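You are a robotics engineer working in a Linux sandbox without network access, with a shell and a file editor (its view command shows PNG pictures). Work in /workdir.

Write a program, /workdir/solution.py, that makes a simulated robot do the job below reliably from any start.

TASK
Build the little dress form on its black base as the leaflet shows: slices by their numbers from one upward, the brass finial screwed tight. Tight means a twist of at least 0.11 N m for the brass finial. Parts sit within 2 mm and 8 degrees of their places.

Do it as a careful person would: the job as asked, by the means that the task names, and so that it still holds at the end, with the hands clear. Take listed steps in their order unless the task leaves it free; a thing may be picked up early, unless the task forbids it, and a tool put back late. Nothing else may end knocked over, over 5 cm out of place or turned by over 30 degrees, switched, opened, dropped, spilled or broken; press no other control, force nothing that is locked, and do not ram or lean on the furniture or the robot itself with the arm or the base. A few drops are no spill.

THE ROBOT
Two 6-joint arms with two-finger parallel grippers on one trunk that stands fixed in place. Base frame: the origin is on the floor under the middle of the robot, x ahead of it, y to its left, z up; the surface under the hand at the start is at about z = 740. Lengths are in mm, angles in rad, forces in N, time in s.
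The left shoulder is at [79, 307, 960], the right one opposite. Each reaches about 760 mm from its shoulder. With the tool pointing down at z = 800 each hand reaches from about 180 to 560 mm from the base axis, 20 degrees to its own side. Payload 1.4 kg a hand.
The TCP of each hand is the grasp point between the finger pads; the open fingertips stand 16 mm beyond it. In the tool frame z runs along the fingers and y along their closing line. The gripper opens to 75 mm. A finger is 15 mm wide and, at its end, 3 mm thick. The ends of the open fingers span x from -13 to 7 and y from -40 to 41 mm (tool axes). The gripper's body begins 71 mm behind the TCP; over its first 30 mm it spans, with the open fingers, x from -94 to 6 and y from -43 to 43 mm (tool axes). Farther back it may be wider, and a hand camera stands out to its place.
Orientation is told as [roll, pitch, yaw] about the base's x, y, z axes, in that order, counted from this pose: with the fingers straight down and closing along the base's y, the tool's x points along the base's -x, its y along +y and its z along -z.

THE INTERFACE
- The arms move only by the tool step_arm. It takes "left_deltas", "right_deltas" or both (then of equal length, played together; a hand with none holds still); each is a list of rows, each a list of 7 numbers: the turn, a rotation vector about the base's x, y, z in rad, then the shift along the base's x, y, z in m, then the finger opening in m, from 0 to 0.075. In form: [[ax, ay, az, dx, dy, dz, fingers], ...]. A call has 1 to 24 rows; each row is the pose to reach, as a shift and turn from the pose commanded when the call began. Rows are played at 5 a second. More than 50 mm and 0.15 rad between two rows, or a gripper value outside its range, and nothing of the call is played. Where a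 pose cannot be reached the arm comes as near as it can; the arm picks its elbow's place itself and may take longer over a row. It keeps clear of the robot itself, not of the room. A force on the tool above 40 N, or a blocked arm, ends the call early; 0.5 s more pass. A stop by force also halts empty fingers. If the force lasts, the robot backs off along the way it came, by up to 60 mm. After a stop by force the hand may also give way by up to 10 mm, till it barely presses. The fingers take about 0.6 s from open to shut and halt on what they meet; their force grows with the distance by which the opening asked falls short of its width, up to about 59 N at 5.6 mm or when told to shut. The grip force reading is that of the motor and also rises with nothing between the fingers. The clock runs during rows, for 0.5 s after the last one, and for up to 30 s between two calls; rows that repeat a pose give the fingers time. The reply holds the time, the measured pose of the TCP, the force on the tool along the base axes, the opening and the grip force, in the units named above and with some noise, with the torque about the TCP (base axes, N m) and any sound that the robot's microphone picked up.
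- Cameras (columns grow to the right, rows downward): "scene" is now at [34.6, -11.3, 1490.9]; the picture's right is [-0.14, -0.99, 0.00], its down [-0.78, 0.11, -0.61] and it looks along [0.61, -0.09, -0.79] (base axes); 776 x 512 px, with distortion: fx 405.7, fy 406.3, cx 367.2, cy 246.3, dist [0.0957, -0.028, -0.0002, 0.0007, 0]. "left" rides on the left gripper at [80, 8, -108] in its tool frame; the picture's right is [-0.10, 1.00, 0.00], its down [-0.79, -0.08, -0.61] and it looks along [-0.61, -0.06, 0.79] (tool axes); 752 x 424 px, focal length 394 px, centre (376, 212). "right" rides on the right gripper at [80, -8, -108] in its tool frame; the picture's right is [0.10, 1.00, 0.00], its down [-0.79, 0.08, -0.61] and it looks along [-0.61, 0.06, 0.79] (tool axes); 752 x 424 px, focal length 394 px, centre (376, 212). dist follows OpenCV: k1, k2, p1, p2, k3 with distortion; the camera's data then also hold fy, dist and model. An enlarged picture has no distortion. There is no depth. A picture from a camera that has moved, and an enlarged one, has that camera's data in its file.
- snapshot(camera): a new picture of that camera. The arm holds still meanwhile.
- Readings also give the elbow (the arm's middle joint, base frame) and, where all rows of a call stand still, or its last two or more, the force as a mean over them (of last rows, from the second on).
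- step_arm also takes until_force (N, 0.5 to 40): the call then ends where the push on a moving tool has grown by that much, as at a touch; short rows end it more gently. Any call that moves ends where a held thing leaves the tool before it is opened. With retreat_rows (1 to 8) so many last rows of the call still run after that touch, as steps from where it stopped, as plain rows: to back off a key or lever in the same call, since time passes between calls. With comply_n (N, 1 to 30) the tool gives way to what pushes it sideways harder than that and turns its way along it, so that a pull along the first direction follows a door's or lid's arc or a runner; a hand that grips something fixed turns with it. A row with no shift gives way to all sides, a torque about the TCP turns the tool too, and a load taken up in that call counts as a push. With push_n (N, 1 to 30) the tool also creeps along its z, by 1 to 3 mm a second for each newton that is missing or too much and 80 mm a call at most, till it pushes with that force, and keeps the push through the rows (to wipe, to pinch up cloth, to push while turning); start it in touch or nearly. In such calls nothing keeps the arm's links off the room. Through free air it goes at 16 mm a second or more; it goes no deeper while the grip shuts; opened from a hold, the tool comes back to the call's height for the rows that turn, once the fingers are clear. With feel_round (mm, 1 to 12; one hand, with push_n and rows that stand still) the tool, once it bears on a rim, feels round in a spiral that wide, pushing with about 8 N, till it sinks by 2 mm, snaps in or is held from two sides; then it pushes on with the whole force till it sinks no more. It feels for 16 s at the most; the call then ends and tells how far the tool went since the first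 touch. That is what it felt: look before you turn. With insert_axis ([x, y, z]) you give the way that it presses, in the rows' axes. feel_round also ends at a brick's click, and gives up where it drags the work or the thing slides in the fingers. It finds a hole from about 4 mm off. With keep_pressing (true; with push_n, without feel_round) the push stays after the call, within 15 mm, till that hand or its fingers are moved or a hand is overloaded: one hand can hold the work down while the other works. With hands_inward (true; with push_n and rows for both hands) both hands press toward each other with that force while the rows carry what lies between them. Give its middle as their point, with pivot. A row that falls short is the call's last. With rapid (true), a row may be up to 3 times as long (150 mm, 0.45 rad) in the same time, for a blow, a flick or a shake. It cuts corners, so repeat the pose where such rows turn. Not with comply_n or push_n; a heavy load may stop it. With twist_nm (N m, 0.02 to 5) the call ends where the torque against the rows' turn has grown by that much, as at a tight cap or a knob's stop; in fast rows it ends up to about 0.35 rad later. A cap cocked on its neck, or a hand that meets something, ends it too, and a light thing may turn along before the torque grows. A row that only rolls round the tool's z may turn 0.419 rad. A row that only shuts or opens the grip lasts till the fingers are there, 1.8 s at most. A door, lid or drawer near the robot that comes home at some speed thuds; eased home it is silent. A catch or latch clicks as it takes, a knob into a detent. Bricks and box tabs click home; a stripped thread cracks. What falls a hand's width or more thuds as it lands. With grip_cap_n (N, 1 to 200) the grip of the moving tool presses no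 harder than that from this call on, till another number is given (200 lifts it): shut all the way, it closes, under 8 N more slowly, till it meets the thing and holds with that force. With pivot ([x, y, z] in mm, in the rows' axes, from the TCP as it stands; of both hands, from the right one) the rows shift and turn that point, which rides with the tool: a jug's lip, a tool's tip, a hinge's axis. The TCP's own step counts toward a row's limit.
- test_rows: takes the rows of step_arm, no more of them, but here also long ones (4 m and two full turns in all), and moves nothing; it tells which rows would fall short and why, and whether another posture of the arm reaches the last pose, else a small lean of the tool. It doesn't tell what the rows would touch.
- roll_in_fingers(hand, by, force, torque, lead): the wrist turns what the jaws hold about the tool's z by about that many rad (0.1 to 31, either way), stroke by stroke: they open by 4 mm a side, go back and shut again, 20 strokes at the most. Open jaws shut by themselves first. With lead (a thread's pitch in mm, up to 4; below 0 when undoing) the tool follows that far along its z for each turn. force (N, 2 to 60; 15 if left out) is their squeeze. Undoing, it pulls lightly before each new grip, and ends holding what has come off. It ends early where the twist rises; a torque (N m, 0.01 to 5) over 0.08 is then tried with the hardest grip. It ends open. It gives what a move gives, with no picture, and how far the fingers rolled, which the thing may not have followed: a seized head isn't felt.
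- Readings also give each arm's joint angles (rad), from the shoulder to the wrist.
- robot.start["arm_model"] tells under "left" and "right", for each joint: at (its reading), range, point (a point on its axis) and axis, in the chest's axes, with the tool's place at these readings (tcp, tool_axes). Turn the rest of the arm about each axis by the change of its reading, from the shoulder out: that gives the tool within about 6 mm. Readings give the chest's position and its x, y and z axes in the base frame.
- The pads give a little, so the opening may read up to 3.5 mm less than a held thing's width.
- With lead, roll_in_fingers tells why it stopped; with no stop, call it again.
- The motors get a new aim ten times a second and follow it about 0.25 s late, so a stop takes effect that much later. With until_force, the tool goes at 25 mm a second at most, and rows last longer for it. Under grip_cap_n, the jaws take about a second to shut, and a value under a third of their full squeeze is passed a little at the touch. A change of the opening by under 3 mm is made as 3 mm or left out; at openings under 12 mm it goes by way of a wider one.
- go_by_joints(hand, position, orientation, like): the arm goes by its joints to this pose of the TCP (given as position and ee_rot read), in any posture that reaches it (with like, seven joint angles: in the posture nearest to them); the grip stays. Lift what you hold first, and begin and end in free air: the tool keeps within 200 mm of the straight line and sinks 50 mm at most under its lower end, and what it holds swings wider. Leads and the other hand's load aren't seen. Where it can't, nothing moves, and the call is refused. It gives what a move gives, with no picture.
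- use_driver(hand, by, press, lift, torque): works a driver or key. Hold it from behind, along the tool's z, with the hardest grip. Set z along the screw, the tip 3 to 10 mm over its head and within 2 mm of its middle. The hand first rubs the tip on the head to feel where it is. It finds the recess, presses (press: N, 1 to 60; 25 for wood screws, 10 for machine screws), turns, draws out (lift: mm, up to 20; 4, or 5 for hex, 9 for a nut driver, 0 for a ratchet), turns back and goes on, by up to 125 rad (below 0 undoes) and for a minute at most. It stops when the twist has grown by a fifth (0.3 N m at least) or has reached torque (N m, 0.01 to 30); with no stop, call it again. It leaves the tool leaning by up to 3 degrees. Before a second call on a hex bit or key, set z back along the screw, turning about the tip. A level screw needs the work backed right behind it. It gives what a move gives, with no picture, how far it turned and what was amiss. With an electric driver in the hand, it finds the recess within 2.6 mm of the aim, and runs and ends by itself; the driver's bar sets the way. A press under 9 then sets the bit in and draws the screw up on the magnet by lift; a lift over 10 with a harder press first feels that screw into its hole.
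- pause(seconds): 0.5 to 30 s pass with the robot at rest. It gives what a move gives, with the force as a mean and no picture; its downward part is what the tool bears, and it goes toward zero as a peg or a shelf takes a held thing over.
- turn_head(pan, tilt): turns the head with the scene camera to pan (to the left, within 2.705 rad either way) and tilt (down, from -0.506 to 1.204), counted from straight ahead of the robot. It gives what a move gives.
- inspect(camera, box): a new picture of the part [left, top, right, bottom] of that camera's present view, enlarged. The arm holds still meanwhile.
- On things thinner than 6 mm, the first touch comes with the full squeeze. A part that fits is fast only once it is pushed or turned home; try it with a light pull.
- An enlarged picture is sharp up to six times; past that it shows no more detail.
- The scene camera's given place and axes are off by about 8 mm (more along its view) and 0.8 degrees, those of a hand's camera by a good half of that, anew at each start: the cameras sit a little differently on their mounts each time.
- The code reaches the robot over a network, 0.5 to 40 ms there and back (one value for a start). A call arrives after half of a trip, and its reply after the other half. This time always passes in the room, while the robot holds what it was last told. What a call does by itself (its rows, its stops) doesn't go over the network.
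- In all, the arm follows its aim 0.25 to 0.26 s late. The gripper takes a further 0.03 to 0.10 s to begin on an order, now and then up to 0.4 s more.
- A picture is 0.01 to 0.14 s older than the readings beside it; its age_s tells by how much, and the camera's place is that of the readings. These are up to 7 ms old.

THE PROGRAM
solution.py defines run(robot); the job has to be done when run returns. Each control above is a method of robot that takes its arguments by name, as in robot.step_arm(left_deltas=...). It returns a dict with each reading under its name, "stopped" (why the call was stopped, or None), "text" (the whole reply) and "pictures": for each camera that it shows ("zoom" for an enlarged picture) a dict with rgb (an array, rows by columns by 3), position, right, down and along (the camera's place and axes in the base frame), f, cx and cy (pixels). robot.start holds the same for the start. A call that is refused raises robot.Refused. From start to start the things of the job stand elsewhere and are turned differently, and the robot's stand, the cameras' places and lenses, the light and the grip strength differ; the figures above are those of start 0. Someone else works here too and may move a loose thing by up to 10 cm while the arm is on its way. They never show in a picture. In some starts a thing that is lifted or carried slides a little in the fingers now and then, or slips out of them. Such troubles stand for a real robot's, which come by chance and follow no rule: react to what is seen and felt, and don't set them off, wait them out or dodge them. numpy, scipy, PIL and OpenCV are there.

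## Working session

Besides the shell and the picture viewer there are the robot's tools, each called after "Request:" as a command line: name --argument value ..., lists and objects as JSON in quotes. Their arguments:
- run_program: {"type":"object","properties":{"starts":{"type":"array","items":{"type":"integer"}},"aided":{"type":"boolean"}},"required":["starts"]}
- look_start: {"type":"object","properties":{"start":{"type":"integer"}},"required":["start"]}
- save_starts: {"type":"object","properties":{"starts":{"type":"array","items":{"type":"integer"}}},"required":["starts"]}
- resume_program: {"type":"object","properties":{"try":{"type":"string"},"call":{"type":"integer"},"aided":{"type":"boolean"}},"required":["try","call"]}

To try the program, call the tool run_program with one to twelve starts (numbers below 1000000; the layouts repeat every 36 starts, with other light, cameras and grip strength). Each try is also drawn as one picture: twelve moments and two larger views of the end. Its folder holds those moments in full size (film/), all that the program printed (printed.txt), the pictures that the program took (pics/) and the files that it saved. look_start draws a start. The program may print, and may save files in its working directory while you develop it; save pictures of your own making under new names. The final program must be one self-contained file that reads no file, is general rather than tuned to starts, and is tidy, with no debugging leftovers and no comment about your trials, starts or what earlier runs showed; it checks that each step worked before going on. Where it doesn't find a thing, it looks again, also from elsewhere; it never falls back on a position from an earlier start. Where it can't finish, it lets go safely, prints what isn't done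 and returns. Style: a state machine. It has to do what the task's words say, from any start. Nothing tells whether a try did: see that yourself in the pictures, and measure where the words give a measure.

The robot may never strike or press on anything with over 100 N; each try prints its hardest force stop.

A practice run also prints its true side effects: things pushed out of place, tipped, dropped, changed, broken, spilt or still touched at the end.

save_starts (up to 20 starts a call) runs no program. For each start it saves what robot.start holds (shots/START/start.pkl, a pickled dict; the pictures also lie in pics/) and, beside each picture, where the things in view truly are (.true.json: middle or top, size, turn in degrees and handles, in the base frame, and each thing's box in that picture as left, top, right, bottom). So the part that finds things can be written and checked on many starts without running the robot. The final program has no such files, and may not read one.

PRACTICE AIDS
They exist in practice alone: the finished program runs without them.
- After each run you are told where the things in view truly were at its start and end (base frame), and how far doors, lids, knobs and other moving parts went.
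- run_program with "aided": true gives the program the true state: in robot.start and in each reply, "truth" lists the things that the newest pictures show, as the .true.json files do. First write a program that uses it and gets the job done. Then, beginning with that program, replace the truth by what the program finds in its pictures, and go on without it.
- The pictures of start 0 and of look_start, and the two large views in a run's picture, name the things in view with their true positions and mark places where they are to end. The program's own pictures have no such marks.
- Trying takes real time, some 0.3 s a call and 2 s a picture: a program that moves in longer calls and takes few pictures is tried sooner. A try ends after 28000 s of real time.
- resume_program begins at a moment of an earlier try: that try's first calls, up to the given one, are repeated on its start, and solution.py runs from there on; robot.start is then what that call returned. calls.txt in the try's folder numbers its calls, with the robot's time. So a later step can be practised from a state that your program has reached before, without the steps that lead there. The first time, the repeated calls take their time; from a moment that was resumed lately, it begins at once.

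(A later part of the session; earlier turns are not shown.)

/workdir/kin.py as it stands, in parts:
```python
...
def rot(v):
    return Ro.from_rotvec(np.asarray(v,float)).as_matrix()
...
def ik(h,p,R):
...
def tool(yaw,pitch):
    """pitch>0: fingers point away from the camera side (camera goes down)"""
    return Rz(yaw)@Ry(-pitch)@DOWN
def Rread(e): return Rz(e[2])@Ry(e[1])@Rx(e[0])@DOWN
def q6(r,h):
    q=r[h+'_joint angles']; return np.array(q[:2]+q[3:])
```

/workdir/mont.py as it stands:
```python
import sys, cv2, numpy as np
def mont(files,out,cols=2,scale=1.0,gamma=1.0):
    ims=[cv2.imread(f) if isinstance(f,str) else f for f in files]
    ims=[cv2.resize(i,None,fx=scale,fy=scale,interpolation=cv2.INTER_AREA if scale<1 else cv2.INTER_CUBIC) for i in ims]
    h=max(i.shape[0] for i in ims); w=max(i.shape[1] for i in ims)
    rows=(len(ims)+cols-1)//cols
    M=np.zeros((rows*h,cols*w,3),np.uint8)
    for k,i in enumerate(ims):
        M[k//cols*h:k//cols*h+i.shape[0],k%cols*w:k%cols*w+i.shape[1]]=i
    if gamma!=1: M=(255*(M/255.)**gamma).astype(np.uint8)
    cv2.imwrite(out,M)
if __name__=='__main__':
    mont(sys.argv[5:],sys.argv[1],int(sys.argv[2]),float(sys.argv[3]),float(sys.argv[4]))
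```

View /workdir/tmp/a.png

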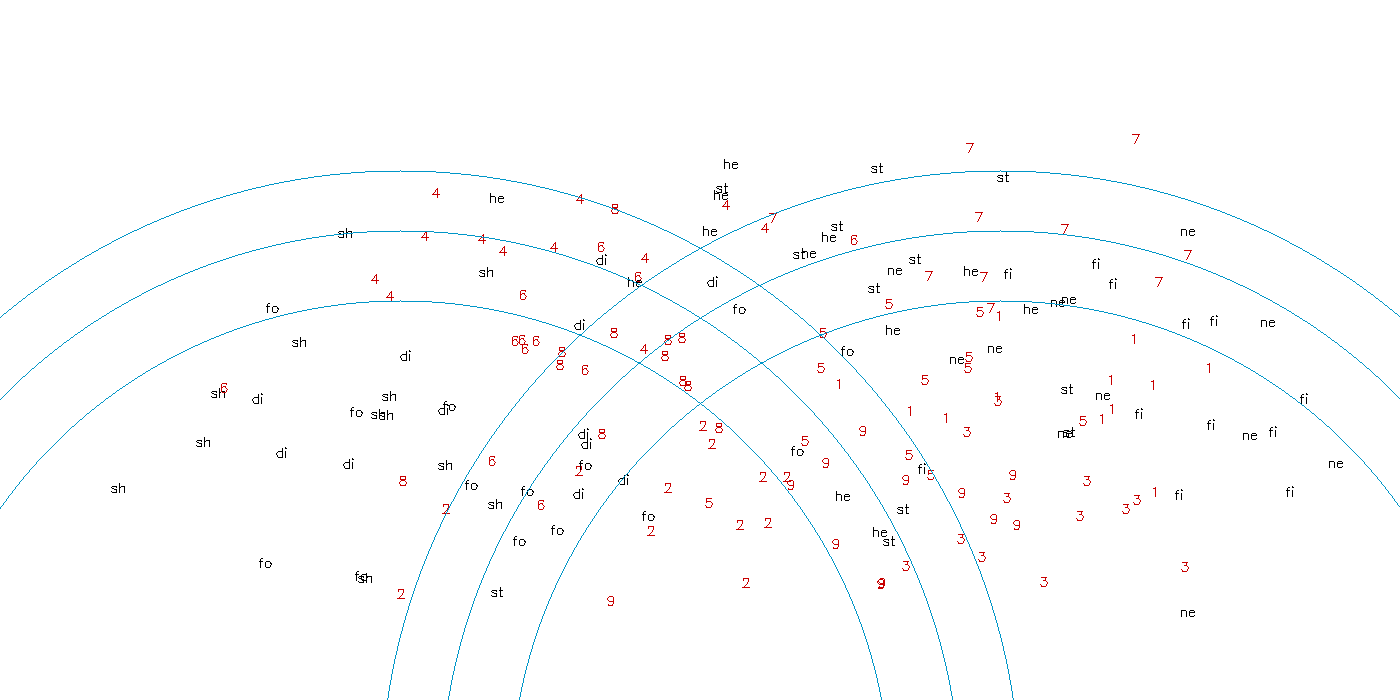

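```bash
cd /workdir; cat > dev.py <<'EOF'
import numpy as np, pickle, time
from kin import *
np.set_printoptions(precision=3,suppress=True,linewidth=170)
def rv(R): return Ro.from_matrix(R).as_rotvec()
class Bot:
    def __init__(s,robot):
        s.r=robot; s.last=robot.start; s.log=[]; s.n=0
        s.cmd={h:s.read(h) for h in ('left','right')}
        s.grip={h:min(75,s.last[h+'_opening']) for h in ('left','right')}
    def read(s,h): return np.array(s.last[h+'_position']),Rread(s.last[h+'_ee_rot'])
    def call(s,name,tag='',**k):
        t=time.time()
        r=getattr(s.r,name)(**k); s.n+=1
        if 'left_position' in r: s.last=r
        s.log.append(dict(n=s.n,name=name,tag=tag,args=k,cmd=dict(s.cmd),dt=time.time()-t,r={a:b for a,b in r.items() if a!='pictures'},last={a:b for a,b in s.last.items() if a!='pictures'},
           pics={c:{a:b for a,b in p.items() if a!='rgb'} for c,p in r.get('pictures',{}).items()}))
        return r
    def save(s): pickle.dump(s.log,open('log.pkl','wb'))
    def rows(s,h,poses,tag='',**k):
        p0,R0=s.cmd[h]
        rows=[[*rv(R@R0.T),*((p-p0)/1000),g/1000] for p,R,g in poses]
        rows=[[float(x) for x in r] for r in rows]
        s.cmd[h]=(np.array(poses[-1][0],float),poses[-1][1]); s.grip[h]=poses[-1][2]
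        r=s.call('step_arm',tag,**{h+'_deltas':rows},**k)
        if r['stopped']: print('STOPPED',r['stopped'])
        return r
    def move(s,h,p=None,R=None,g=None,step=40,hold=0,tag='',**k):
        p0,R0=s.cmd[h]
        p=p0 if p is None else np.array(p,float); R=R0 if R is None else R; g=s.grip[h] if g is None else g
        w=rv(R@R0.T); n=max(1,int(np.ceil(max(np.linalg.norm(p-p0)/step,np.linalg.norm(w)/0.13))))
        P=[(p0+(p-p0)*i/n,rot(w*i/n)@R0,g) for i in range(1,n+1)]+[(p,R,g)]*hold
        for i in range(0,len(P),24): r=s.rows(h,P[i:i+24],tag,**k)
        return r
    def show(s,h,tag=''):
        p,R=s.read(h); pc,Rc=s.cmd[h]; qc=ik(h,pc,Rc)
        print(s.n,tag,'pos',p,'err',p-pc,'rot',np.degrees(rv(R@Rc.T)).round(2),'dq',None if qc is None else ((q6(s.last,h)-qc)*1000).round(0),'F',s.last[h+'_wrist_force'],'T',s.last[h+'_torque'],'op',s.last[h+'_opening'],s.last[h+'_gripper_force'])
EOF
cat > solution.py <<'EOF'
import sys; sys.path.insert(0,'/workdir')
from dev import *
def run(robot):
    b=Bot(robot); h='right'
    r=b.move(h,hold=2); print(r['text'],list(r['pictures']),b.log[-1]['dt']); b.show(h)
    r=b.move(h,[400,-300,900],tool(0,0)); print(r['text'],list(r['pictures']),b.log[-1]['dt']); b.show(h)
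    b.call('pause',seconds=1); b.show(h,'pause')
    for ax in range(3):
        for d in (1,1,1,1,2,2,2,5,-1,-1,-1,-1,-2,-2,-2,-5):
            p=b.cmd[h][0].copy(); p[ax]+=d
            b.move(h,p); b.show(h,f'{ax} {d}')
    b.move(h,[400,-200,950],tool(np.pi/2,0.3)); b.show(h)
    r=b.call('snapshot',camera='scene'); print(r['text'],b.log[-1]['dt'])
    r=b.call('inspect',camera='scene',box=[380,120,620,320]); print(b.log[-1]['dt'])
    b.move(h,[400,-200,950],tool(np.pi/2,1.2),g=20); b.show(h)
    r=b.call('inspect',camera='scene',box=[400,120,700,320])
    r=b.call('snapshot',camera='right')
    r=b.call('test_rows',right_deltas=[[0,0,0,0.3,0,0,0.02],[0,0,0,0.5,0,0.3,0.02]]); print(r)
    b.save()
EOF
```

```text
(no output)
```

Request:
run_program --starts '[0]' --aided true

```text
start 0: the program ran to its end; ended at 44 s after 58 calls; force stops 0; side effects: none; picture: runs/003_start0/film.png
truly, at the start (base frame, mm): bun foot middle [355.0, 180.0, 754.0], turned 77.0 degrees; turned stem middle [620.0, -130.0, 762.0], turned 95.0 degrees; hem plate middle [651.0, -12.0, 751.0], turned -91.0 degrees; form slice middle [466.0, -406.0, 753.0], turned -106.0 degrees; form slice middle [369.0, -82.0, 753.0], turned -100.0 degrees; form slice middle [365.0, -382.0, 753.0], turned -70.0 degrees; form slice middle [595.0, 202.0, 753.0], turned 13.0 degrees; form slice middle [478.0, -263.0, 753.0], turned -94.0 degrees; form slice middle [569.0, 67.0, 753.0], turned -72.0 degrees; form slice middle [707.0, -431.0, 753.0], turned -52.0 degrees; form slice middle [465.0, 22.0, 753.0], turned -75.0 degrees; form slice middle [366.0, -201.0, 753.0], turned -61.0 degrees; shoulder piece middle [432.0, 330.0, 753.0], turned 111.0 degrees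; form neck middle [544.0, -349.0, 757.0], turned 169.0 degrees; neck disc middle [564.0, -6.0, 744.0], turned -88.0 degrees; brass finial middle [414.0, -568.0, 750.0], turned 67.0 degrees
truly, at the end (base frame, mm): bun foot middle [355.0, 180.0, 754.0], turned 77.0 degrees; turned stem middle [620.0, -130.0, 762.0], turned 95.0 degrees; hem plate middle [651.0, -12.0, 751.0], turned -91.0 degrees; form slice middle [466.0, -406.0, 753.0], turned -106.0 degrees; form slice middle [369.0, -82.0, 753.0], turned -100.0 degrees; form slice middle [365.0, -382.0, 753.0], turned -70.0 degrees; form slice middle [595.0, 202.0, 753.0], turned 13.0 degrees; form slice middle [478.0, -263.0, 753.0], turned -94.0 degrees; form slice middle [569.0, 67.0, 753.0], turned -72.0 degrees; form slice middle [707.0, -431.0, 753.0], turned -52.0 degrees; form slice middle [465.0, 22.0, 753.0], turned -75.0 degrees; form slice middle [366.0, -201.0, 753.0], turned -61.0 degrees; shoulder piece middle [432.0, 330.0, 753.0], turned 111.0 degrees; neck disc middle [564.0, -6.0, 744.0], turned -88.0 degrees; brass finial middle [414.0, -568.0, 750.0], turned 67.0 degrees; form base middle [495.0, -140.0, 755.0], turned -90.0 degrees
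 no clear posture reaches the last pose from here)', 'right hand would fall short': 'row 1, 2 (row 1: joint 4 at its end (1 is at the shoulder); short by 174.0 mm and 0.0 rad; no clear posture reaches the last pose from here)', 'truth': [{'name': 'bun foot', 'centre': [355.0, 180.0, 754.0], 'size': [54.0, 54.0, 29.0], 'yaw': 77.0, 'tilt': 0, 'foot_top_z': [740.0, 769.0]}, {'name': 'turned stem', 'centre': [620.0, -130.0, 762.0], 'size': [38.0, 38.0, 44.0], 'yaw': 95.0, 'tilt': 0, 'foot_top_z': [740.0, 784.0]}, {'name': 'hem plate', 'centre': [651.0, -12.0, 751.0], 'size': [90.0, 58.0, 23.0], 'yaw': -91.0, 'tilt': 0, 'foot_top_z': [740.0, 763.0]}, {'name': 'form slice', 'centre': [466.0, -406.0, 753.0], 'size': [87.0, 56.0, 27.0], 'yaw': -106.0, 'tilt': 0, 'foot_top_z': [740.0, 767.0]}, {'name': 'form slice', 'centre': [369.0, -82.0, 753.0], 'size': [87.0, 57.0, 27.0], 'yaw': -100.0, 'tilt': 0, 'foot_top_z': [740.0, 767.0]}, {'name': 'form slice', 'centre': [365.0, -382.0, 753.0], 'size': [86.0, 57.0, 27.0], 'yaw': -70.0, 'tilt': 0, 'foot_top_z': [740.0, 767.0]}, {'name': 'form slice', 'centre': [595.0, 202.0, 753.0], 'size': [81.0, 54.0, 27.0], 'yaw': 13.0, 'tilt': 0, 'foot_top_z': [740.0, 767.0]}, {'name': 'form slice', 'centre': [478.0, -263.0, 753.0], 'size': [67.0, 44.0, 27.0], 'yaw': -94.0, 'tilt': 0, 'foot_top_z': [740.0, 767.0]}, {'name': 'form slice', 'centre': [569.0, 67.0, 753.0], 'size': [70.0, 45.0, 27.0], 'yaw': -72.0, 'tilt': 0, 'foot_top_z': [740.0, 767.0]}, {'name': 'form slice', 'centre': [707.0, -431.0, 753.0], 'size': [76.0, 53.0, 27.0], 'yaw': -52.0, 'tilt': 0, 'foot_top_z': [740.0, 767.0]}, {'name': 'form slice', 'centre': [465.0, 22.0, 753.0], 'size': [79.0, 55.0, 27.0], 'yaw': -75.0, 'tilt': 0, 'foot_top_z': [740.0, 767.0]}, {'name': 'form slice',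 'centre': [366.0, -201.0, 753.0], 'size': [87.0, 52.0, 27.0], 'yaw': -61.0, 'tilt': 0, 'foot_top_z': [740.0, 767.0]}, {'name': 'shoulder piece', 'centre': [432.0, 330.0, 753.0], 'size': [87.0, 40.0, 27.0], 'yaw': 111.0, 'tilt': 0, 'foot_top_z': [740.0, 767.0]}, {'name': 'form neck', 'centre': [544.0, -349.0, 757.0], 'size': [32.0, 32.0, 34.0], 'yaw': 169.0, 'tilt': 0, 'foot_top_z': [740.0, 774.0]}, {'name': 'neck disc', 'centre': [564.0, -6.0, 744.0], 'size': [32.0, 32.0, 9.0], 'yaw': -88.0, 'tilt': 0, 'foot_top_z': [740.0, 749.0]}, {'name': 'brass finial', 'centre': [414.0, -568.0, 750.0], 'size': [22.0, 21.0, 27.0], 'yaw': 67.0, 'tilt': 90, 'foot_top_z': [740.0, 761.0]}], 'pictures': {}}
```

```bash
cd /workdir; cut -c1-330 runs/003_start0/printed.txt; ls runs/003_start0 runs/003_start0/pics | head -30; head -20 runs/003_start0/calls.txt | cut -c1-200
```

```text
clock: 1.2
left_position: [290.3, 411.3, 955.3]
left_ee_rot: [0.014, 0.033, 0.015]
left_wrist_force: [-0.1, 0.7, -0.6]
left_mean force: [-0.06, -0.18, -0.24]
left_torque: [0.0, 0.0, -0.01]
left_opening: 74.9
left_gripper_force: 0.1
left_joint angles: [-0.374, 0.12, 0.0, 1.801, 1.246, 1.595, -0.358]
left_elbow: [107.9, 318.9, 1221.9]
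right_position: [308.5, -248.4, 1020.7]
right_ee_rot: [0.017, -0.014, 0.004]
right_wrist_force: [0.2, 0.3, 0.0]
right_mean force: [0.12, 0.05, -0.07]
right_torque: [-0.02, 0.02, 0.03]
right_opening: 74.9
right_gripper_force: 0.1
right_joint angles: [0.168, 0.091, 0.0, 1.567, 1.468, 1.557, 0.164]
right_elbow: [103.0, -293.1, 1223.1]
right joints allow a turn about the tool's z of: [1.92, -2.269]
chest position: [-0.0, -0.2, 959.9]
chest axes: [[1.0, 0.0, 0.0], [0.0, 1.0, 0.0], [0.0, 0.0, 1.0]]
head pan, tilt: [-0.14, 0.911] [] 0.46535634994506836
1  pos [ 308.5 -248.4 1020.7] err [ 0.2 -0.1  0. ] rot [ 0.11 -0.11  0.06] dq [-0. -1.  1. -2. -1. -1.] F [0.2, 0.3, 0.0] T [-0.02, 0.02, 0.03] op 74.9 0.1
clock: 2.7
left_position: [290.3, 411.3, 955.3]
left_ee_rot: [0.014, 0.033, 0.015]
left_wrist_force: [0.4, -0.3, 0.5]
left_torque: [0.0, -0.03, -0.01]
left_opening: 74.9
left_gripper_force: 0.0
left_joint angles: [-0.374, 0.12, 0.0, 1.801, 1.246, 1.595, -0.358]
left_elbow: [107.9, 318.9, 1221.9]
right_position: [385.7, -294.9, 900.3]
right_ee_rot: [0.007, 0.044, -0.007]
right_wrist_force: [-8.7, 0.3, -2.1]
right_torque: [0.07, 0.15, -0.04]
right_opening: 74.9
right_gripper_force: 0.2
right_joint angles: [0.009, 0.45, 0.0, 1.597, 1.138, 1.562, 0.016]
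right_elbow: [195.0, -298.8, 1198.2]
right joints allow a turn about the tool's z of: [2.094, -2.094]
chest position: [-0.0, -0.2, 959.9]
chest axes: [[1.0, 0.0, 0.0], [0.0, 1.0, 0.0], [0.0, 0.0, 1.0]]
head pan, tilt: [-0.14, 0.911] [] 0.6166768074035645
2  pos [ 385.7 -294.9  900.3] err [-14.3   5.1   0.3] rot [ 0.41  2.52 -0.41] dq [  9. -13.  26.  30.  -9.  16.] F [-8.7, 0.3, -2.1] T [0.07, 0.15, -0.04] op 74.9 0.2
3 pause pos [ 389.1 -295.3  900.8] err [-10.9   4.7   0.8] rot [ 0.52  1.78 -0.12] dq [  9. -13.  21.  21.  -9.  10.] F [-8.4, 1.1, -1.8] T [0.06, 0.15, -0.06] op 74.9 0.0
4 0 1 pos [ 390.6 -295.6  902. ] err [-10.4   4.4   2. ] rot [ 0.52  1.37 -0.12] dq [  9. -17.  22.  20.  -9.  10.] F [-7.9, 0.8, -2.2] T [0.07, 0.12, -0.06] op 74.9 0.0
5 0 1 pos [ 392.4 -295.5  902.9] err [-9.6  4.5  2.9] rot [ 0.46  1.09 -0.12] dq [  9. -19.  22.  18.  -9.  10.] F [-8.9, 1.3, -2.0] T [0.07, 0.07, -0.07] op 74.9 0.0
6 0 1 pos [ 393.5 -295.5  903.8] err [-9.5  4.5  3.8] rot [ 0.52  0.92 -0.12] dq [  7. -23.  22.  16.  -9.  10.] F [-9.7, 1.2, -0.9] T [0.06, 0.04, -0.01] op 74.9 0.1
7 0 1 pos [ 395.3 -295.6  903.4] err [-8.7  4.4  3.4] rot [ 0.52  0.8  -0.12] dq [  7. -22.  23.  14.  -9.  10.] F [-8.5, 0.5, -1.5] T [0.03, 0.07, -0.07] op 74.9 0.1
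8 0 2 pos [ 398.2 -295.6  904.1] err [-7.8  4.4  4.1] rot [ 0.52  0.52 -0.12] dq [  7. -23.  23.  10.  -9.  10.] F [-9.5, 0.1, -1.2] T [0.05, 0.04, -0.02] op 74.9 0.0
9 0 2 pos [ 400.5 -295.6  902.9] err [-7.5  4.4  2.9] rot [ 0.52  0.52 -0.12] dq [  7. -25.  25.   6.  -9.  10.] F [-10.5, 0.3, -0.7] T [0.06, 0.06, -0.06] op 74.9 0.1
10 0 2 pos [ 404.1 -295.5  903.5] err [-5.9  4.5  3.5] rot [ 0.52  0.11 -0.12] dq [  7. -24.  21.   4.  -9.   9.] F [-9.6, 0.4, -1.0] T [0.05, 0.03, -0.06] op 74.9 0.0
11 0 5 pos [ 411.6 -295.7  903.6] err [-3.4  4.3  3.6] rot [ 0.46 -0.52 -0.11] dq [  7. -24.  21.  -6.  -9.   9.] F [-8.2, 0.8, -1.5] T [0.05, -0.08, -0.08] op 74.9 0.1
12 0 -1 pos [ 411.7 -295.8  903.6] err [-2.3  4.2  3.6] rot [ 0.46 -0.52 -0.11] dq [  7. -20.  14.  -4.  -9.   9.] F [-8.6, 0.6, -0.8] T [0.08, -0.04, -0.06] op 74.9 0.1
13 0 -1 pos [ 411.8 -295.8  903.7] err [-1.2  4.2  3.7] rot [ 0.46 -0.52 -0.11] dq [  7. -17.   8.  -2.  -9.   9.] F [-5.2, 0.8, -2.0] T [0.09, -0.03, -0.07] op 74.9 0.0
14 0 -1 pos [ 411.9 -295.8  903.7] err [-0.1  4.2  3.7] rot [ 0.46 -0.52 -0.17] dq [  7. -13.   2.   0.  -9.   9.] F [-2.4, -0.6, 0.2] T [0.03, -0.03, -0.04] op 74.9 0.1
15 0 -1 pos [ 412.  -295.9  903.7] err [1.  4.1 3.7] rot [ 0.46 -0.57 -0.11] dq [ 7. -9. -4.  2. -9.  9.] F [-0.5, 1.4, 0.7] T [0.03, -0.04, -0.11] op 74.9 0.0
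16 0 -2 pos [ 412.  -296.   903.8] err [3.  4.  3.8] rot [ 0.46 -0.57 -0.11] dq [  7.  -1. -15.   6.  -9.   9.] F [3.7, 0.6, 2.6] T [0.06, 0.0, -0.05] op 74.9 0.1
17 0 -2 pos [ 411.5 -296.1  903.4] err [4.5 3.9 3.4] rot [ 0.46 -0.52 -0.11] dq [  7.   7. -25.   8.  -9.   9.] F [4.0, 1.0, 1.8] T [0.05, 0.0, -0.07] op 74.9 0.1
18 0 -2 pos [ 407.6 -296.   900.7] err [2.6 4.  0.7] rot [ 0.52  0.29 -0.12] dq [  7.  13. -22.  12.  -9.   9.] F [5.5, 0.2, 2.0] T [0.05, 0.07, -0.06] op 74.9 0.0
19 0 -5 pos [ 399.8 -296.3  895.9] err [-0.2  3.7 -4.1] rot [ 0.4   1.72 -0.18] dq [  7.  33. -25.  21.  -9.   9.] F [8.8, 0.9, 1.4] T [0.1, 0.12, -0.03] op 74.9 0.0
20 1 1 pos [ 399.4 -296.1  895.4] err [-0.6  2.9 -4.6] rot [ 0.4   1.78 -0.18] dq [  4.  33. -23.  21.  -9.   6.] F [9.3, -0.7, 0.5] T [0.07, 0.09, -0.06] op 74.9 0.1
21 1 1 pos [ 399.4 -295.8  895.4] err [-0.6  2.2 -4.6] rot [ 0.4   1.78 -0.12] dq [  2.  33. -23.  21.  -9.   4.] F [7.9, 0.2, 0.8] T [0.03, 0.12, -0.05] op 74.9 0.0
22 1 1 pos [ 399.2 -295.3  895.2] err [-0.8  1.7 -4.8] rot [ 0.52  1.78 -0.12] dq [  1.  33. -23.  21.  -9.   1.] F [8.5, -0.4, 1.5] T [0.05, 0.11, -0.03] op 74.9 0.0
23 1 1 pos [ 399.2 -295.1  895.2] err [-0.8  0.9 -4.8] rot [ 0.52  1.78 -0.01] dq [ -1.  32. -21.  21.  -9.  -1.] F [8.6, -0.4, 0.5] T [0.05, 0.09, -0.04] op 74.9 0.1
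24 1 2 pos [ 398.9 -294.1  895.2] err [-1.1 -0.1 -4.8] rot [0.51 1.89 0.11] dq [ -4.  30. -18.  21.  -9.  -6.] F [8.9, 0.5, 0.2] T [0.04, 0.11, 0.02] op 74.9 0.1
25 1 2 pos [ 398.8 -293.9  895.1] err [-1.2 -1.9 -4.9] rot [0.51 1.89 0.11] dq [ -9.  30. -18.  21.  -9. -11.] F [7.9, -0.9, 1.4] T [0.03, 0.11, 0.05] op 74.9 0.2
26 1 2 pos [ 398.6 -292.3  894.9] err [-1.4 -2.3 -5.1] rot [0.51 1.89 0.16] dq [ -9.  30. -18.  21.  -9. -14.] F [7.3, -2.3, 1.1] T [0.03, 0.09, 0.05] op 74.9 0.1
27 1 5 pos [ 398.3 -287.4  895. ] err [-1.7 -2.4 -5. ] rot [0.51 1.89 0.39] dq [ -9.  29. -17.  21.  -9. -16.] F [9.3, -0.4, 1.4] T [0.03, 0.13, 0.07] op 74.9 0.2
28 1 -1 pos [ 398.2 -287.3  895. ] err [-1.8 -1.3 -5. ] rot [0.51 1.89 0.28] dq [ -6.  30. -17.  21.  -9. -12.] F [8.9, 0.0, 0.2] T [0.05, 0.1, 0.05] op 74.9 0.0
29 1 -1 pos [ 398.2 -287.4  895.1] err [-1.8 -0.4 -4.9] rot [0.4  1.89 0.28] dq [ -4.  30. -17.  21.  -9. -10.] F [8.6, -0.9, 0.4] T [0.04, 0.13, 0.06] op 74.9 0.0
30 1 -1 pos [ 398.2 -287.8  895.1] err [-1.8  0.2 -4.9] rot [0.4  1.89 0.28] dq [ -1.  30. -18.  21.  -9.  -7.] F [8.7, -0.5, 0.6] T [0.03, 0.11, 0.04] op 74.9 0.0
31 1 -1 pos [ 398.2 -287.8  895.1] err [-1.8  1.2 -4.9] rot [0.4  1.89 0.28] dq [ -1.  30. -17.  21.  -9.  -5.] F [8.9, 0.2, 1.7] T [0.1, 0.1, 0.02] op 74.9 0.1
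32 1 -2 pos [ 398.1 -289.1  894.9] err [-1.9  1.9 -5.1] rot [0.4  1.95 0.05] dq [  1.  30. -17.  21.  -9.  -0.] F [7.0, -0.4, 1.0] T [0.05, 0.09, -0.03] op 74.9 0.1
33 1 -2 pos [ 398.1 -289.4  894.9] err [-1.9  3.6 -5.1] rot [0.4  1.95 0.05] dq [  6.  30. -17.  21.  -9.   5.] F [7.9, 2.0, -0.1] T [0.05, 0.11, -0.03] op 74.9 0.0
34 1 -2 pos [ 398.1 -289.8  895.1] err [-1.9  5.2 -4.9] rot [0.4  1.95 0.05] dq [ 10.  28. -17.  21.  -9.  10.] F [8.8, 1.1, 1.1] T [0.04, 0.12, -0.08] op 74.9 0.0
35 1 -5 pos [ 398.2 -295.9  895. ] err [-1.8  4.1 -5. ] rot [ 0.4   1.89 -0.24] dq [  7.  29. -18.  21.  -7.  10.] F [7.2, 0.7, 1.1] T [0.05, 0.09, -0.11] op 74.9 0.0
36 2 1 pos [ 398.1 -296.1  895. ] err [-1.9  3.9 -6. ] rot [ 0.4   1.89 -0.24] dq [  7.  29. -15.  18.  -7.   9.] F [7.3, 1.3, 0.8] T [0.06, 0.09, -0.09] op 74.9 0.1
37 2 1 pos [ 398.  -296.1  895.1] err [-2.   3.9 -6.9] rot [ 0.4   1.89 -0.24] dq [  7.  30. -12.  14.  -7.   9.] F [7.0, 2.3, 0.3] T [0.03, 0.05, -0.02] op 74.9 0.1
38 2 1 pos [ 397.9 -296.2  895.2] err [-2.1  3.8 -7.8] rot [ 0.4   2.   -0.18] dq [ 7. 31. -9. 11. -7.  9.] F [6.9, 1.8, -0.9] T [0.06, 0.07, -0.05] op 74.9 0.0
39 2 1 pos [ 397.9 -296.2  895.2] err [-2.1  3.8 -8.8] rot [ 0.4   1.89 -0.18] dq [ 7. 32. -6.  7. -7.  9.] F [6.2, 0.2, -0.5] T [0.05, 0.04, -0.04] op 74.9 0.1
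40 2 2 pos [ 397.7 -296.3  895.4] err [ -2.3   3.7 -10.6] rot [ 0.4   2.   -0.18] dq [ 7. 34. -1.  2. -7.  9.] F [5.9, 0.6, -0.6] T [0.09, 0.04, -0.11] op 74.9 0.1
41 2 2 pos [ 397.5 -296.3  895.7] err [ -2.5   3.7 -12.3] rot [ 0.4   2.   -0.18] dq [ 7. 35.  5. -4. -7.  9.] F [5.1, 2.0, -1.9] T [0.05, -0.02, -0.08] op 74.9 0.0
42 2 2 pos [ 397.2 -296.4  895.9] err [ -2.8   3.6 -14.1] rot [ 0.4   2.06 -0.12] dq [  5.  37.  11. -10.  -7.   9.] F [2.6, 1.7, -3.5] T [0.03, -0.05, -0.08] op 74.9 0.0
43 2 5 pos [ 397.4 -296.4  898.3] err [ -2.6   3.6 -16.7] rot [ 0.4   2.01 -0.06] dq [  5.  37.  21. -22.  -7.   9.] F [-0.9, 0.9, -4.9] T [0.06, -0.14, -0.06] op 74.9 0.1
44 2 -1 pos [ 397.2 -296.4  898.6] err [ -2.8   3.6 -15.4] rot [ 0.4   2.01 -0.06] dq [  5.  34.  18. -18.  -7.   9.] F [0.7, 1.2, -4.6] T [0.03, -0.12, -0.06] op 74.9 0.0
45 2 -1 pos [ 397.4 -296.4  898.7] err [ -2.6   3.6 -14.3] rot [ 0.4   2.01 -0.06] dq [  5.  34.  15. -14.  -7.   9.] F [1.0, 0.6, -4.1] T [0.04, -0.06, -0.03] op 74.9 0.0
46 2 -1 pos [ 397.5 -296.5  898.7] err [ -2.5   3.5 -13.3] rot [ 0.4   1.89 -0.12] dq [  5.  33.  10. -11.  -7.   9.] F [1.0, 0.8, -4.0] T [0.03, -0.09, -0.06] op 74.9 0.0
47 2 -1 pos [ 397.7 -296.5  898.8] err [ -2.3   3.5 -12.2] rot [ 0.4   1.89 -0.12] dq [ 5. 32.  7. -7. -7.  9.] F [3.4, 0.4, -2.5] T [0.05, -0.03, -0.06] op 74.9 0.0
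48 2 -2 pos [ 397.8 -296.5  898.9] err [ -2.2   3.5 -10.1] rot [ 0.4   1.78 -0.12] dq [ 5. 31.  1. -1. -7.  9.] F [4.9, 0.7, -1.2] T [0.03, -0.01, -0.05] op 74.9 0.1
49 2 -2 pos [ 398.1 -296.5  898.9] err [-1.9  3.5 -8.1] rot [ 0.4   1.72 -0.24] dq [ 5. 29. -3.  5. -7.  9.] F [4.7, 0.3, -1.8] T [0.05, 0.04, -0.06] op 74.9 0.1
50 2 -2 pos [ 398.3 -296.6  898.8] err [-1.7  3.4 -6.2] rot [ 0.4   1.72 -0.24] dq [ 5. 28. -9. 10. -7.  9.] F [5.6, -0.1, -0.7] T [-0.01, 0.05, -0.08] op 74.9 0.0
51 2 -5 pos [ 398.6 -296.6  898.5] err [-1.4  3.4 -1.5] rot [ 0.4   1.6  -0.23] dq [  5.  24. -23.  28.  -7.   9.] F [7.0, 0.3, 1.5] T [0.03, 0.1, -0.03] op 74.9 0.2
52  pos [ 401.1 -205.9  935.6] err [  1.1  -5.9 -14.4] rot [-1.45  1.69 -2.48] dq [ -9.  32.  14. -21.  18.  35.] F [1.0, -0.5, -4.0] T [-0.06, -0.15, -0.05] op 74.9 0.1
taken 0.9592008590698242
0.6341629028320312
55  pos [ 401.6 -200.4  951.3] err [ 1.6 -0.4  1.3] rot [-1.74 -1.15  0.51] dq [  8. -16.  -2. -20.  27.  16.] F [-2.8, 3.3, 0.1] T [-0.09, -0.08, -0.01] op 20.1 0.1
{'stopped': None, 'text': 'right hand would fall short: row 1, 2 (row 1: joint 4 at its end (1 is at the shoulder); short by 174.0 mm and 0.0 rad; no clear posture reaches the last pose from here)', 'right hand would fall short': 'row 1, 2 (row 1: joint 4 at its end (1 is at the shoulder); short by 174.0 mm and 0.0 rad; no clear
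runs/003_start0:
calls.txt
film
film.png
log.pkl
pics
printed.txt
solution.py

runs/003_start0/pics:
000_left.json
000_left.png
000_right.json
000_right.png
000_scene.json
000_scene.png
061_scene.json
061_scene.png
062_zoom.json
062_zoom.png
064_zoom.json
064_zoom.png
065_right.json
065_right.png
1 1.2 s step_arm
2 2.7 s step_arm
3 4.2 s pause
4 4.9 s step_arm
5 5.6 s step_arm
6 6.3 s step_arm
7 7.0 s step_arm
8 7.8 s step_arm
9 8.5 s step_arm
10 9.2 s step_arm
11 9.9 s step_arm
12 10.6 s step_arm
13 11.3 s step_arm
14 12.1 s step_arm
15 12.8 s step_arm
16 13.5 s step_arm
17 14.2 s step_arm
18 14.9 s step_arm
19 15.7 s step_arm
20 16.4 s step_arm
```

```bash
cd /workdir; python3 mont.py tmp/a.png 2 1 0.7 runs/003_start0/pics/06*.png
```

```text
(no output)
```

View /workdir/tmp/a.png

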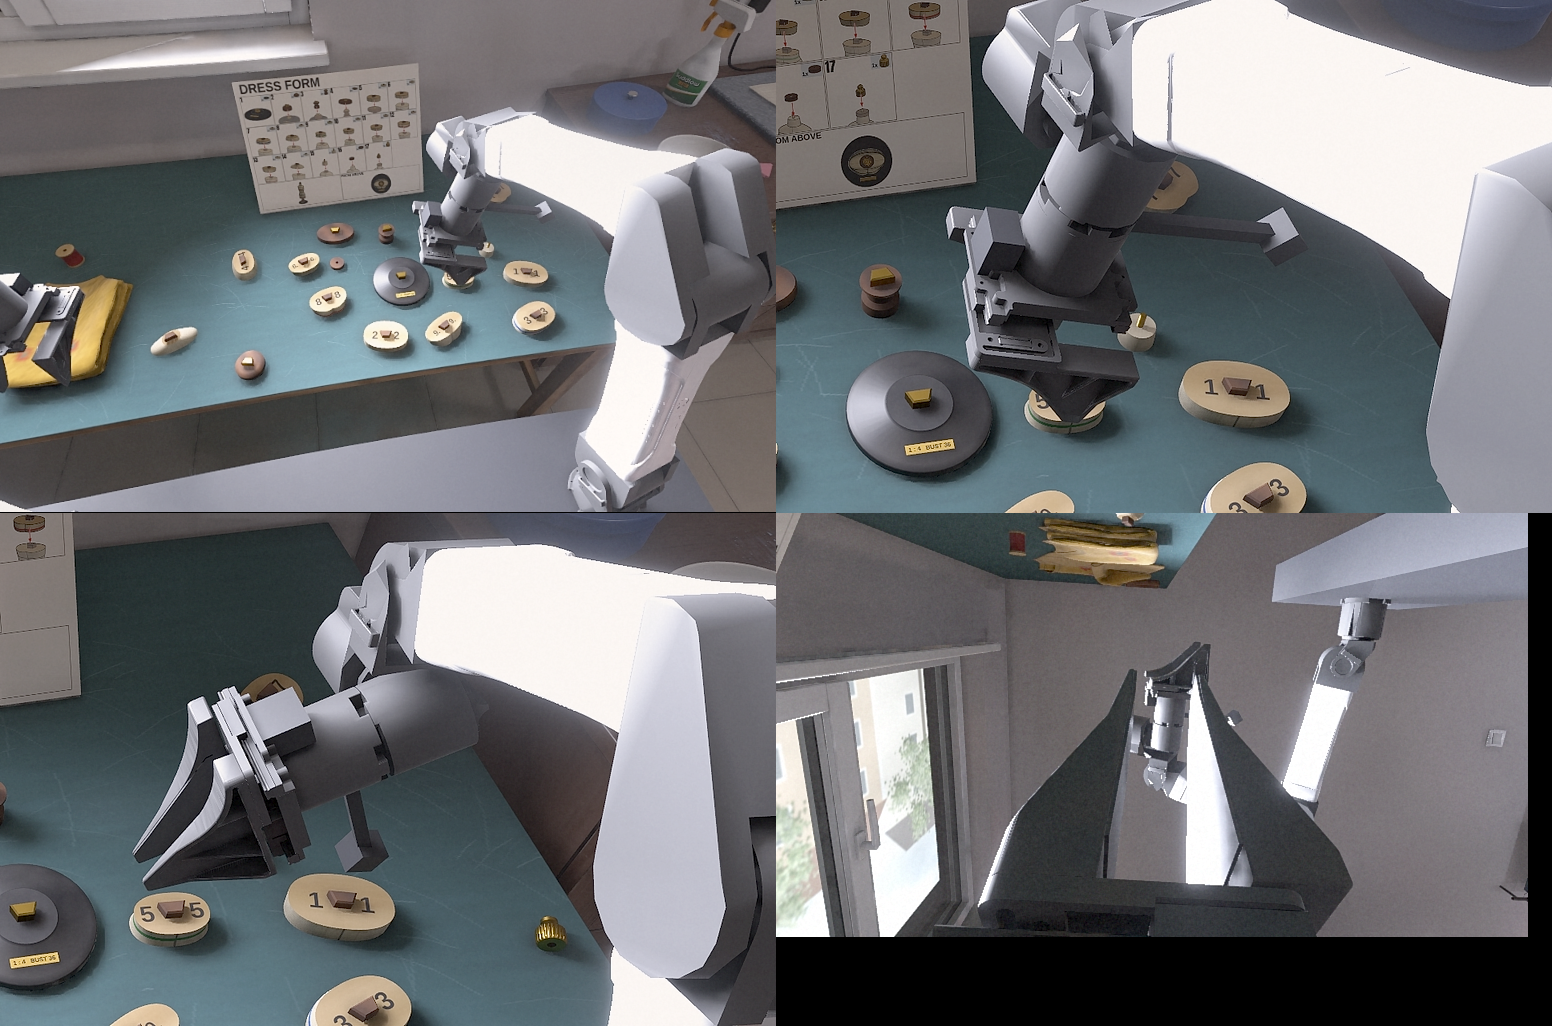

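```bash
cd /workdir; cat >> dev.py <<'EOF'
    def jrows(s,h,Q,g=None,tag='',**k):
        g=s.grip[h] if g is None else g
        for i in range(0,len(Q),24): r=s.rows(h,[(*fk(h,q),g) for q in Q[i:i+24]],tag,**k)
        return r
    def qc(s,h): return ik(h,*s.cmd[h])
    def q(s,h): return q6(s.last,h)
    def jmove(s,h,q,g=None,hold=0,tag='',**k):
        q0=s.qc(h); n=1
        while True:
            Q=[q0+(q-q0)*i/n for i in range(n+1)]; F=[fk(h,x) for x in Q]
            if all(np.linalg.norm(a[0]-b[0])<45 and np.linalg.norm(rv(a[1]@b[1].T))<0.14 for a,b in zip(F,F[1:])): break
            n+=1
        return s.jrows(h,Q[1:]+[q]*hold,g,tag,**k)
def proj(c,P):
    X=(np.asarray(P,float)-c['position'])@np.array([c['right'],c['down'],c['along']]).T
    u=X[...,:2]/X[...,2:]
    if 'dist' in c:
        k1,k2,p1,p2,k3=c['dist']; r2=(u**2).sum(-1,keepdims=True); u=u*(1+k1*r2+k2*r2**2)
    return u*[c['f'],c.get('fy',c['f'])]+[c['cx'],c['cy']]
EOF
cat > solution.py <<'EOF'
import sys; sys.path.insert(0,'/workdir')
from dev import *
def run(robot):
    b=Bot(robot)
    rng=np.random.default_rng(0)
    def sh(h,t,tag): print(tag,'q-cmd',((b.q(h)-b.qc(h))*1000).round(0),'q-t',((b.q(h)-t)*1000).round(0),'p',(b.read(h)[0]-fk(h,t)[0]).round(1))
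    for h,s in (('right',1),('left',-1)):
      for p,R in (([330,-330*s,920],tool(0,0)),([520,-250*s,1000],tool(0.3*s,0.7))):
        t=ik(h,np.array(p,float),R); print(h,t)
        b.jmove(h,t,hold=3); sh(h,t,'arr')
        for sg in (1,-1):
            b.jmove(h,t-sg*0.06*np.array([1,1,-1,1,1,1]))
            b.jmove(h,t); sh(h,t,f'{sg}')
            for k in range(3):
                b.call('pause',seconds=0.5 if k<2 else 4); sh(h,t,'   wait')
        f=np.array([9,29,-23,21,18,14])/1000
        for n in (8,14):
            Q=[t+f*(1+0.8*(1-i/n))*(1 if i//2%2 else -1) for i in range(n)]+[t]
            b.jrows(h,Q); sh(h,t,f'dith{n}')
      b.jmove(h,ik(h,np.array([150,-520.*s,980]),tool(-1.1*s,0)),hold=2)
    c=b.call('snapshot',camera='scene'); T=c['truth']; cam=c['pictures']['scene']
    print(len(T))
    for t in T:
        u=proj(cam,t['centre']); w=64 if 'base' in t['name'] else 40
        try: b.call('inspect',tag=t,camera='scene',box=[int(u[0]-w),int(u[1]-w*.66),int(u[0]+w),int(u[1]+w*.66)])
        except robot.Refused as e: print(e)
    b.save()
EOF
```

```text
(no output)
```

Request:
run_program --starts '[0,1]' --aided true

```text
start 0: the program ran to its end; ended at 103 s after 71 calls; force stops 0; side effects: none; picture: runs/004_start0/film.png
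truly, at the start (base frame, mm): bun foot middle [355.0, 180.0, 754.0], turned 77.0 degrees; turned stem middle [620.0, -130.0, 762.0], turned 95.0 degrees; hem plate middle [651.0, -12.0, 751.0], turned -91.0 degrees; form slice middle [466.0, -406.0, 753.0], turned -106.0 degrees; form slice middle [369.0, -82.0, 753.0], turned -100.0 degrees; form slice middle [365.0, -382.0, 753.0], turned -70.0 degrees; form slice middle [595.0, 202.0, 753.0], turned 13.0 degrees; form slice middle [478.0, -263.0, 753.0], turned -94.0 degrees; form slice middle [569.0, 67.0, 753.0], turned -72.0 degrees; form slice middle [707.0, -431.0, 753.0], turned -52.0 degrees; form slice middle [465.0, 22.0, 753.0], turned -75.0 degrees; form slice middle [366.0, -201.0, 753.0], turned -61.0 degrees; shoulder piece middle [432.0, 330.0, 753.0], turned 111.0 degrees; form neck middle [544.0, -349.0, 757.0], turned 169.0 degrees; neck disc middle [564.0, -6.0, 744.0], turned -88.0 degrees; brass finial middle [414.0, -568.0, 750.0], turned 67.0 degrees
truly, at the end (base frame, mm): bun foot middle [355.0, 180.0, 754.0], turned 77.0 degrees; turned stem middle [620.0, -130.0, 762.0], turned 95.0 degrees; hem plate middle [651.0, -12.0, 751.0], turned -91.0 degrees; form slice middle [466.0, -406.0, 753.0], turned -106.0 degrees; form slice middle [369.0, -82.0, 753.0], turned -100.0 degrees; form slice middle [365.0, -382.0, 753.0], turned -70.0 degrees; form slice middle [595.0, 202.0, 753.0], turned 13.0 degrees; form slice middle [478.0, -263.0, 753.0], turned -94.0 degrees; form slice middle [569.0, 67.0, 753.0], turned -72.0 degrees; form slice middle [707.0, -431.0, 753.0], turned -52.0 degrees; form slice middle [465.0, 22.0, 753.0], turned -75.0 degrees; form slice middle [366.0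, -201.0, 753.0], turned -61.0 degrees; shoulder piece middle [432.0, 330.0, 753.0], turned 111.0 degrees; form neck middle [544.0, -349.0, 757.0], turned 169.0 degrees; neck disc middle [564.0, -6.0, 744.0], turned -88.0 degrees; brass finial middle [414.0, -568.0, 750.0], turned 67.0 degrees
 25.  17.   9.] q-t [  7.  30. -12.  25.  17.   9.] p [ -1.8   1.  -11.6]
dith8 q-cmd [-0.  3.  7.  1.  1.  0.] q-t [-0.  3.  7.  1.  1.  0.] p [-1.1 -0.4 -4. ]
dith14 q-cmd [-0.  3.  9. -1. -4. -3.] q-t [-0.  3.  9. -1. -4. -3.] p [-1.6  0.2 -4.5]
left [-0.095  0.191  1.855  1.095  1.571 -0.095]
arr q-cmd [ -1. -16. -15.  19.  14. -18.] q-t [ -1. -16. -15.  19.  14. -18.] p [0.3 3.4 8.2]
1 q-cmd [ -4. -20.  25. -25. -26. -22.] q-t [ -4. -20.  25. -25. -26. -22.] p [-0.1 -2.2 -1.2]
   wait q-cmd [ -4. -20.  25. -22. -21. -17.] q-t [ -4. -20.  25. -22. -21. -17.] p [-1.2 -1.8 -1.1]
   wait q-cmd [ -4. -18.  25. -22. -21. -17.] q-t [ -4. -18.  25. -22. -21. -17.] p [-1.1 -1.8 -1. ]
   wait q-cmd [ -4. -18.  23. -20. -21. -17.] q-t [ -4. -18.  23. -20. -21. -17.] p [-0.6 -1.8 -0.9]
-1 q-cmd [  4.  25. -14.  22.  24.  22.] q-t [  4.  25. -14.  22.  24.  22.] p [-2.4  1.5 -2.5]
   wait q-cmd [  4.  22. -12.  15.  19.  13.] q-t [  4.  22. -12.  15.  19.  13.] p [-0.8  1.  -2. ]
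   wait q-cmd [  4.  20. -12.  15.  19.  13.] q-t [  4.  20. -12.  15.  19.  13.] p [-0.9  1.  -2. ]
   wait q-cmd [  4.  20. -10.  13.  19.  13.] q-t [  4.  20. -10.  13.  19.  13.] p [-1.2  1.1 -2.1]
dith8 q-cmd [ 1. 10. -0.  1.  2. -1.] q-t [ 1. 10. -0.  1.  2. -1.] p [-0.9  0.  -2.3]
dith14 q-cmd [ 1. -6. 11. -2.  0.  2.] q-t [ 1. -6. 11. -2.  0.  2.] p [-2.  -0.4 -0.5]
left [ 0.072  0.275  1.541  0.638  1.425 -0.175]
arr q-cmd [ -4. -24.  30.  16.  18.   9.] q-t [ -4. -24.  30.  16.  18.   9.] p [-10.2   5.   -2.9]
1 q-cmd [ -2. -25.  30. -29. -25. -20.] q-t [ -2. -25.  30. -29. -25. -20.] p [-1.3 -1.8  4.5]
   wait q-cmd [ -0. -22.  26. -24. -17. -13.] q-t [ -0. -22.  26. -24. -17. -13.] p [-1.4 -1.5  3.2]
   wait q-cmd [ -0. -22.  26. -24. -17. -13.] q-t [ -0. -22.  26. -24. -17. -13.] p [-1.3 -1.5  3.3]
   wait q-cmd [ -0. -22.  23. -24. -15. -13.] q-t [ -0. -22.  23. -24. -15. -13.] p [-1.  -1.5  3.8]
-1 q-cmd [  1.  30. -14.  22.  24.  16.] q-t [  1.  30. -14.  22.  24.  16.] p [ -0.4   3.1 -10.9]
   wait q-cmd [  1.  29. -14.  22.  22.  13.] q-t [  1.  29. -14.  22.  22.  13.] p [ -0.4   2.7 -10.8]
   wait q-cmd [  1.  29. -12.  22.  22.  13.] q-t [  1.  29. -12.  22.  22.  13.] p [ -0.4   2.7 -10.8]
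   wait q-cmd [  1.  29. -12.  22.  22.  13.] q-t [  1.  29. -12.  22.  22.  13.] p [ -0.6   2.7 -10.7]
dith8 q-cmd [ 1.  9. -5.  6.  1. -1.] q-t [ 1.  9. -5.  6.  1. -1.] p [ 0.5 -0.4 -2.8]
dith14 q-cmd [ 1.  6. -0.  3.  1. -1.] q-t [ 1.  6. -0.  3.  1. -1.] p [-0.1 -0.2 -2.4]
16

start 1: the program ran to its end; ended at 103 s after 71 calls; force stops 0; side effects: none; picture: runs/004_start1/film.png
truly, at the start (base frame, mm): bun foot middle [434.0, 351.0, 754.0], turned -99.0 degrees; turned stem middle [337.0, -196.0, 762.0], turned -139.0 degrees; hem plate middle [609.0, -120.0, 751.0], turned -153.0 degrees; form slice middle [449.0, -292.0, 753.0], turned -94.0 degrees; form slice middle [358.0, 37.0, 753.0], turned 164.0 degrees; form slice middle [348.0, -302.0, 753.0], turned 155.0 degrees; form slice middle [550.0, 315.0, 753.0], turned -74.0 degrees; form slice middle [478.0, -116.0, 753.0], turned -149.0 degrees; form slice middle [385.0, 213.0, 753.0], turned -121.0 degrees; form slice middle [538.0, -286.0, 753.0], turned 9.0 degrees; form slice middle [494.0, 143.0, 753.0], turned 154.0 degrees; form slice middle [361.0, -86.0, 753.0], turned -30.0 degrees; shoulder piece middle [404.0, 505.0, 753.0], turned 144.0 degrees; form neck middle [451.0, -394.0, 757.0], turned 136.0 degrees; neck disc middle [352.0, 128.0, 744.0], turned 140.0 degrees; brass finial middle [582.0, -391.0, 750.0], turned -150.0 degrees
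truly, at the end (base frame, mm): bun foot middle [434.0, 351.0, 754.0], turned -99.0 degrees; turned stem middle [337.0, -196.0, 762.0], turned -139.0 degrees; hem plate middle [609.0, -120.0, 751.0], turned -153.0 degrees; form slice middle [449.0, -292.0, 753.0], turned -94.0 degrees; form slice middle [358.0, 37.0, 753.0], turned 164.0 degrees; form slice middle [348.0, -302.0, 753.0], turned 155.0 degrees; form slice middle [550.0, 315.0, 753.0], turned -74.0 degrees; form slice middle [478.0, -116.0, 753.0], turned -149.0 degrees; form slice middle [385.0, 213.0, 753.0], turned -121.0 degrees; form slice middle [538.0, -286.0, 753.0], turned 9.0 degrees; form slice middle [494.0, 143.0, 753.0], turned 154.0 degrees; form slice middle [361.0, -86.0, 753.0], turned -30.0 degrees; shoulder piece middle [404.0, 505.0, 753.0], turned 144.0 degrees; form neck middle [451.0, -394.0, 757.0], turned 136.0 degrees; neck disc middle [352.0, 128.0, 744.0], turned 140.0 degrees; brass finial middle [582.0, -391.0, 750.0], turned -150.0 degrees
 32.  20.  11.] q-t [  3.  32. -21.  32.  20.  11.] p [-0.5 -1.6 -9.9]
dith8 q-cmd [ 1. -1.  4.  1.  1.  0.] q-t [ 1. -1.  4.  1.  1.  0.] p [-1.3  0.4 -1.6]
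dith14 q-cmd [ 1. -1.  7.  1. -1. -1.] q-t [ 1. -1.  7.  1. -1. -1.] p [-1.6 -0.  -2.2]
left [-0.095  0.191  1.855  1.095  1.571 -0.095]
arr q-cmd [ -3.  27. -14.  19.  21.  11.] q-t [ -3.  27. -14.  19.  21.  11.] p [-2.   3.4 -2.9]
1 q-cmd [-11. -25.  33. -29. -26. -25.] q-t [-11. -25.  33. -29. -26. -25.] p [-1.5 -0.2 -1.6]
   wait q-cmd [ -8. -22.  28. -23. -16. -17.] q-t [ -8. -22.  28. -23. -16. -17.] p [-1.6  0.1 -1.2]
   wait q-cmd [ -8. -22.  28. -23. -16. -17.] q-t [ -8. -22.  28. -23. -16. -17.] p [-1.5  0.1 -1.1]
   wait q-cmd [ -8. -20.  26. -23. -16. -17.] q-t [ -8. -20.  26. -23. -16. -17.] p [-1.1  0.2 -1. ]
-1 q-cmd [  9.  32. -19.  24.  28.  23.] q-t [  9.  32. -19.  24.  28.  23.] p [-1.3  0.9 -2.7]
   wait q-cmd [  8.  25. -17.  20.  19.  16.] q-t [  8.  25. -17.  20.  19.  16.] p [-0.5  0.4 -1.8]
   wait q-cmd [  8.  25. -17.  20.  19.  16.] q-t [  8.  25. -17.  20.  19.  16.] p [-0.6  0.4 -1.8]
   wait q-cmd [  8.  25. -15.  19.  19.  16.] q-t [  8.  25. -15.  19.  19.  16.] p [-0.7  0.6 -1.9]
dith8 q-cmd [ 1. 15. -1.  1.  0.  1.] q-t [ 1. 15. -1.  1.  0.  1.] p [-0.2 -0.2 -2.9]
dith14 q-cmd [-1. -3.  6.  1.  0. -4.] q-t [-1. -3.  6.  1.  0. -4.] p [-1.6  0.2 -0.6]
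left [ 0.072  0.275  1.541  0.638  1.425 -0.175]
arr q-cmd [ -4. -22.  16.  30.  20.  16.] q-t [ -4. -22.  16.  30.  20.  16.] p [-10.4   5.5  -0.1]
1 q-cmd [  1. -27.  32. -25. -20. -22.] q-t [  1. -27.  32. -25. -20. -22.] p [-2.6 -2.4  3.3]
   wait q-cmd [  1. -24.  26. -24. -15. -17.] q-t [  1. -24.  26. -24. -15. -17.] p [-1.7 -2.   3.7]
   wait q-cmd [  1. -24.  26. -24. -15. -17.] q-t [  1. -24.  26. -24. -15. -17.] p [-1.6 -2.   3.8]
   wait q-cmd [  1. -24.  25. -24. -15. -17.] q-t [  1. -24.  25. -24. -15. -17.] p [-1.  -2.2  4.4]
-1 q-cmd [  8.  36. -16.  25.  27.  23.] q-t [  8.  36. -16.  25.  27.  23.] p [ -0.8   0.1 -13.2]
   wait q-cmd [  7.  32. -16.  22.  20.  16.] q-t [  7.  32. -16.  22.  20.  16.] p [  0.1  -0.5 -11.3]
   wait q-cmd [  7.  32. -16.  22.  18.  14.] q-t [  7.  32. -16.  22.  18.  14.] p [  0.   -0.5 -11.3]
   wait q-cmd [  7.  32. -14.  20.  18.  14.] q-t [  7.  32. -14.  20.  18.  14.] p [ -0.2  -0.3 -11.3]
dith8 q-cmd [ 1.  6. -2.  3.  1. -1.] q-t [ 1.  6. -2.  3.  1. -1.] p [ 0.3 -0.2 -1.7]
dith14 q-cmd [-0.  4.  4. -1. -1. -1.] q-t [-0.  4.  4. -1. -1. -1.] p [-0.2  0.  -3.7]
16
```

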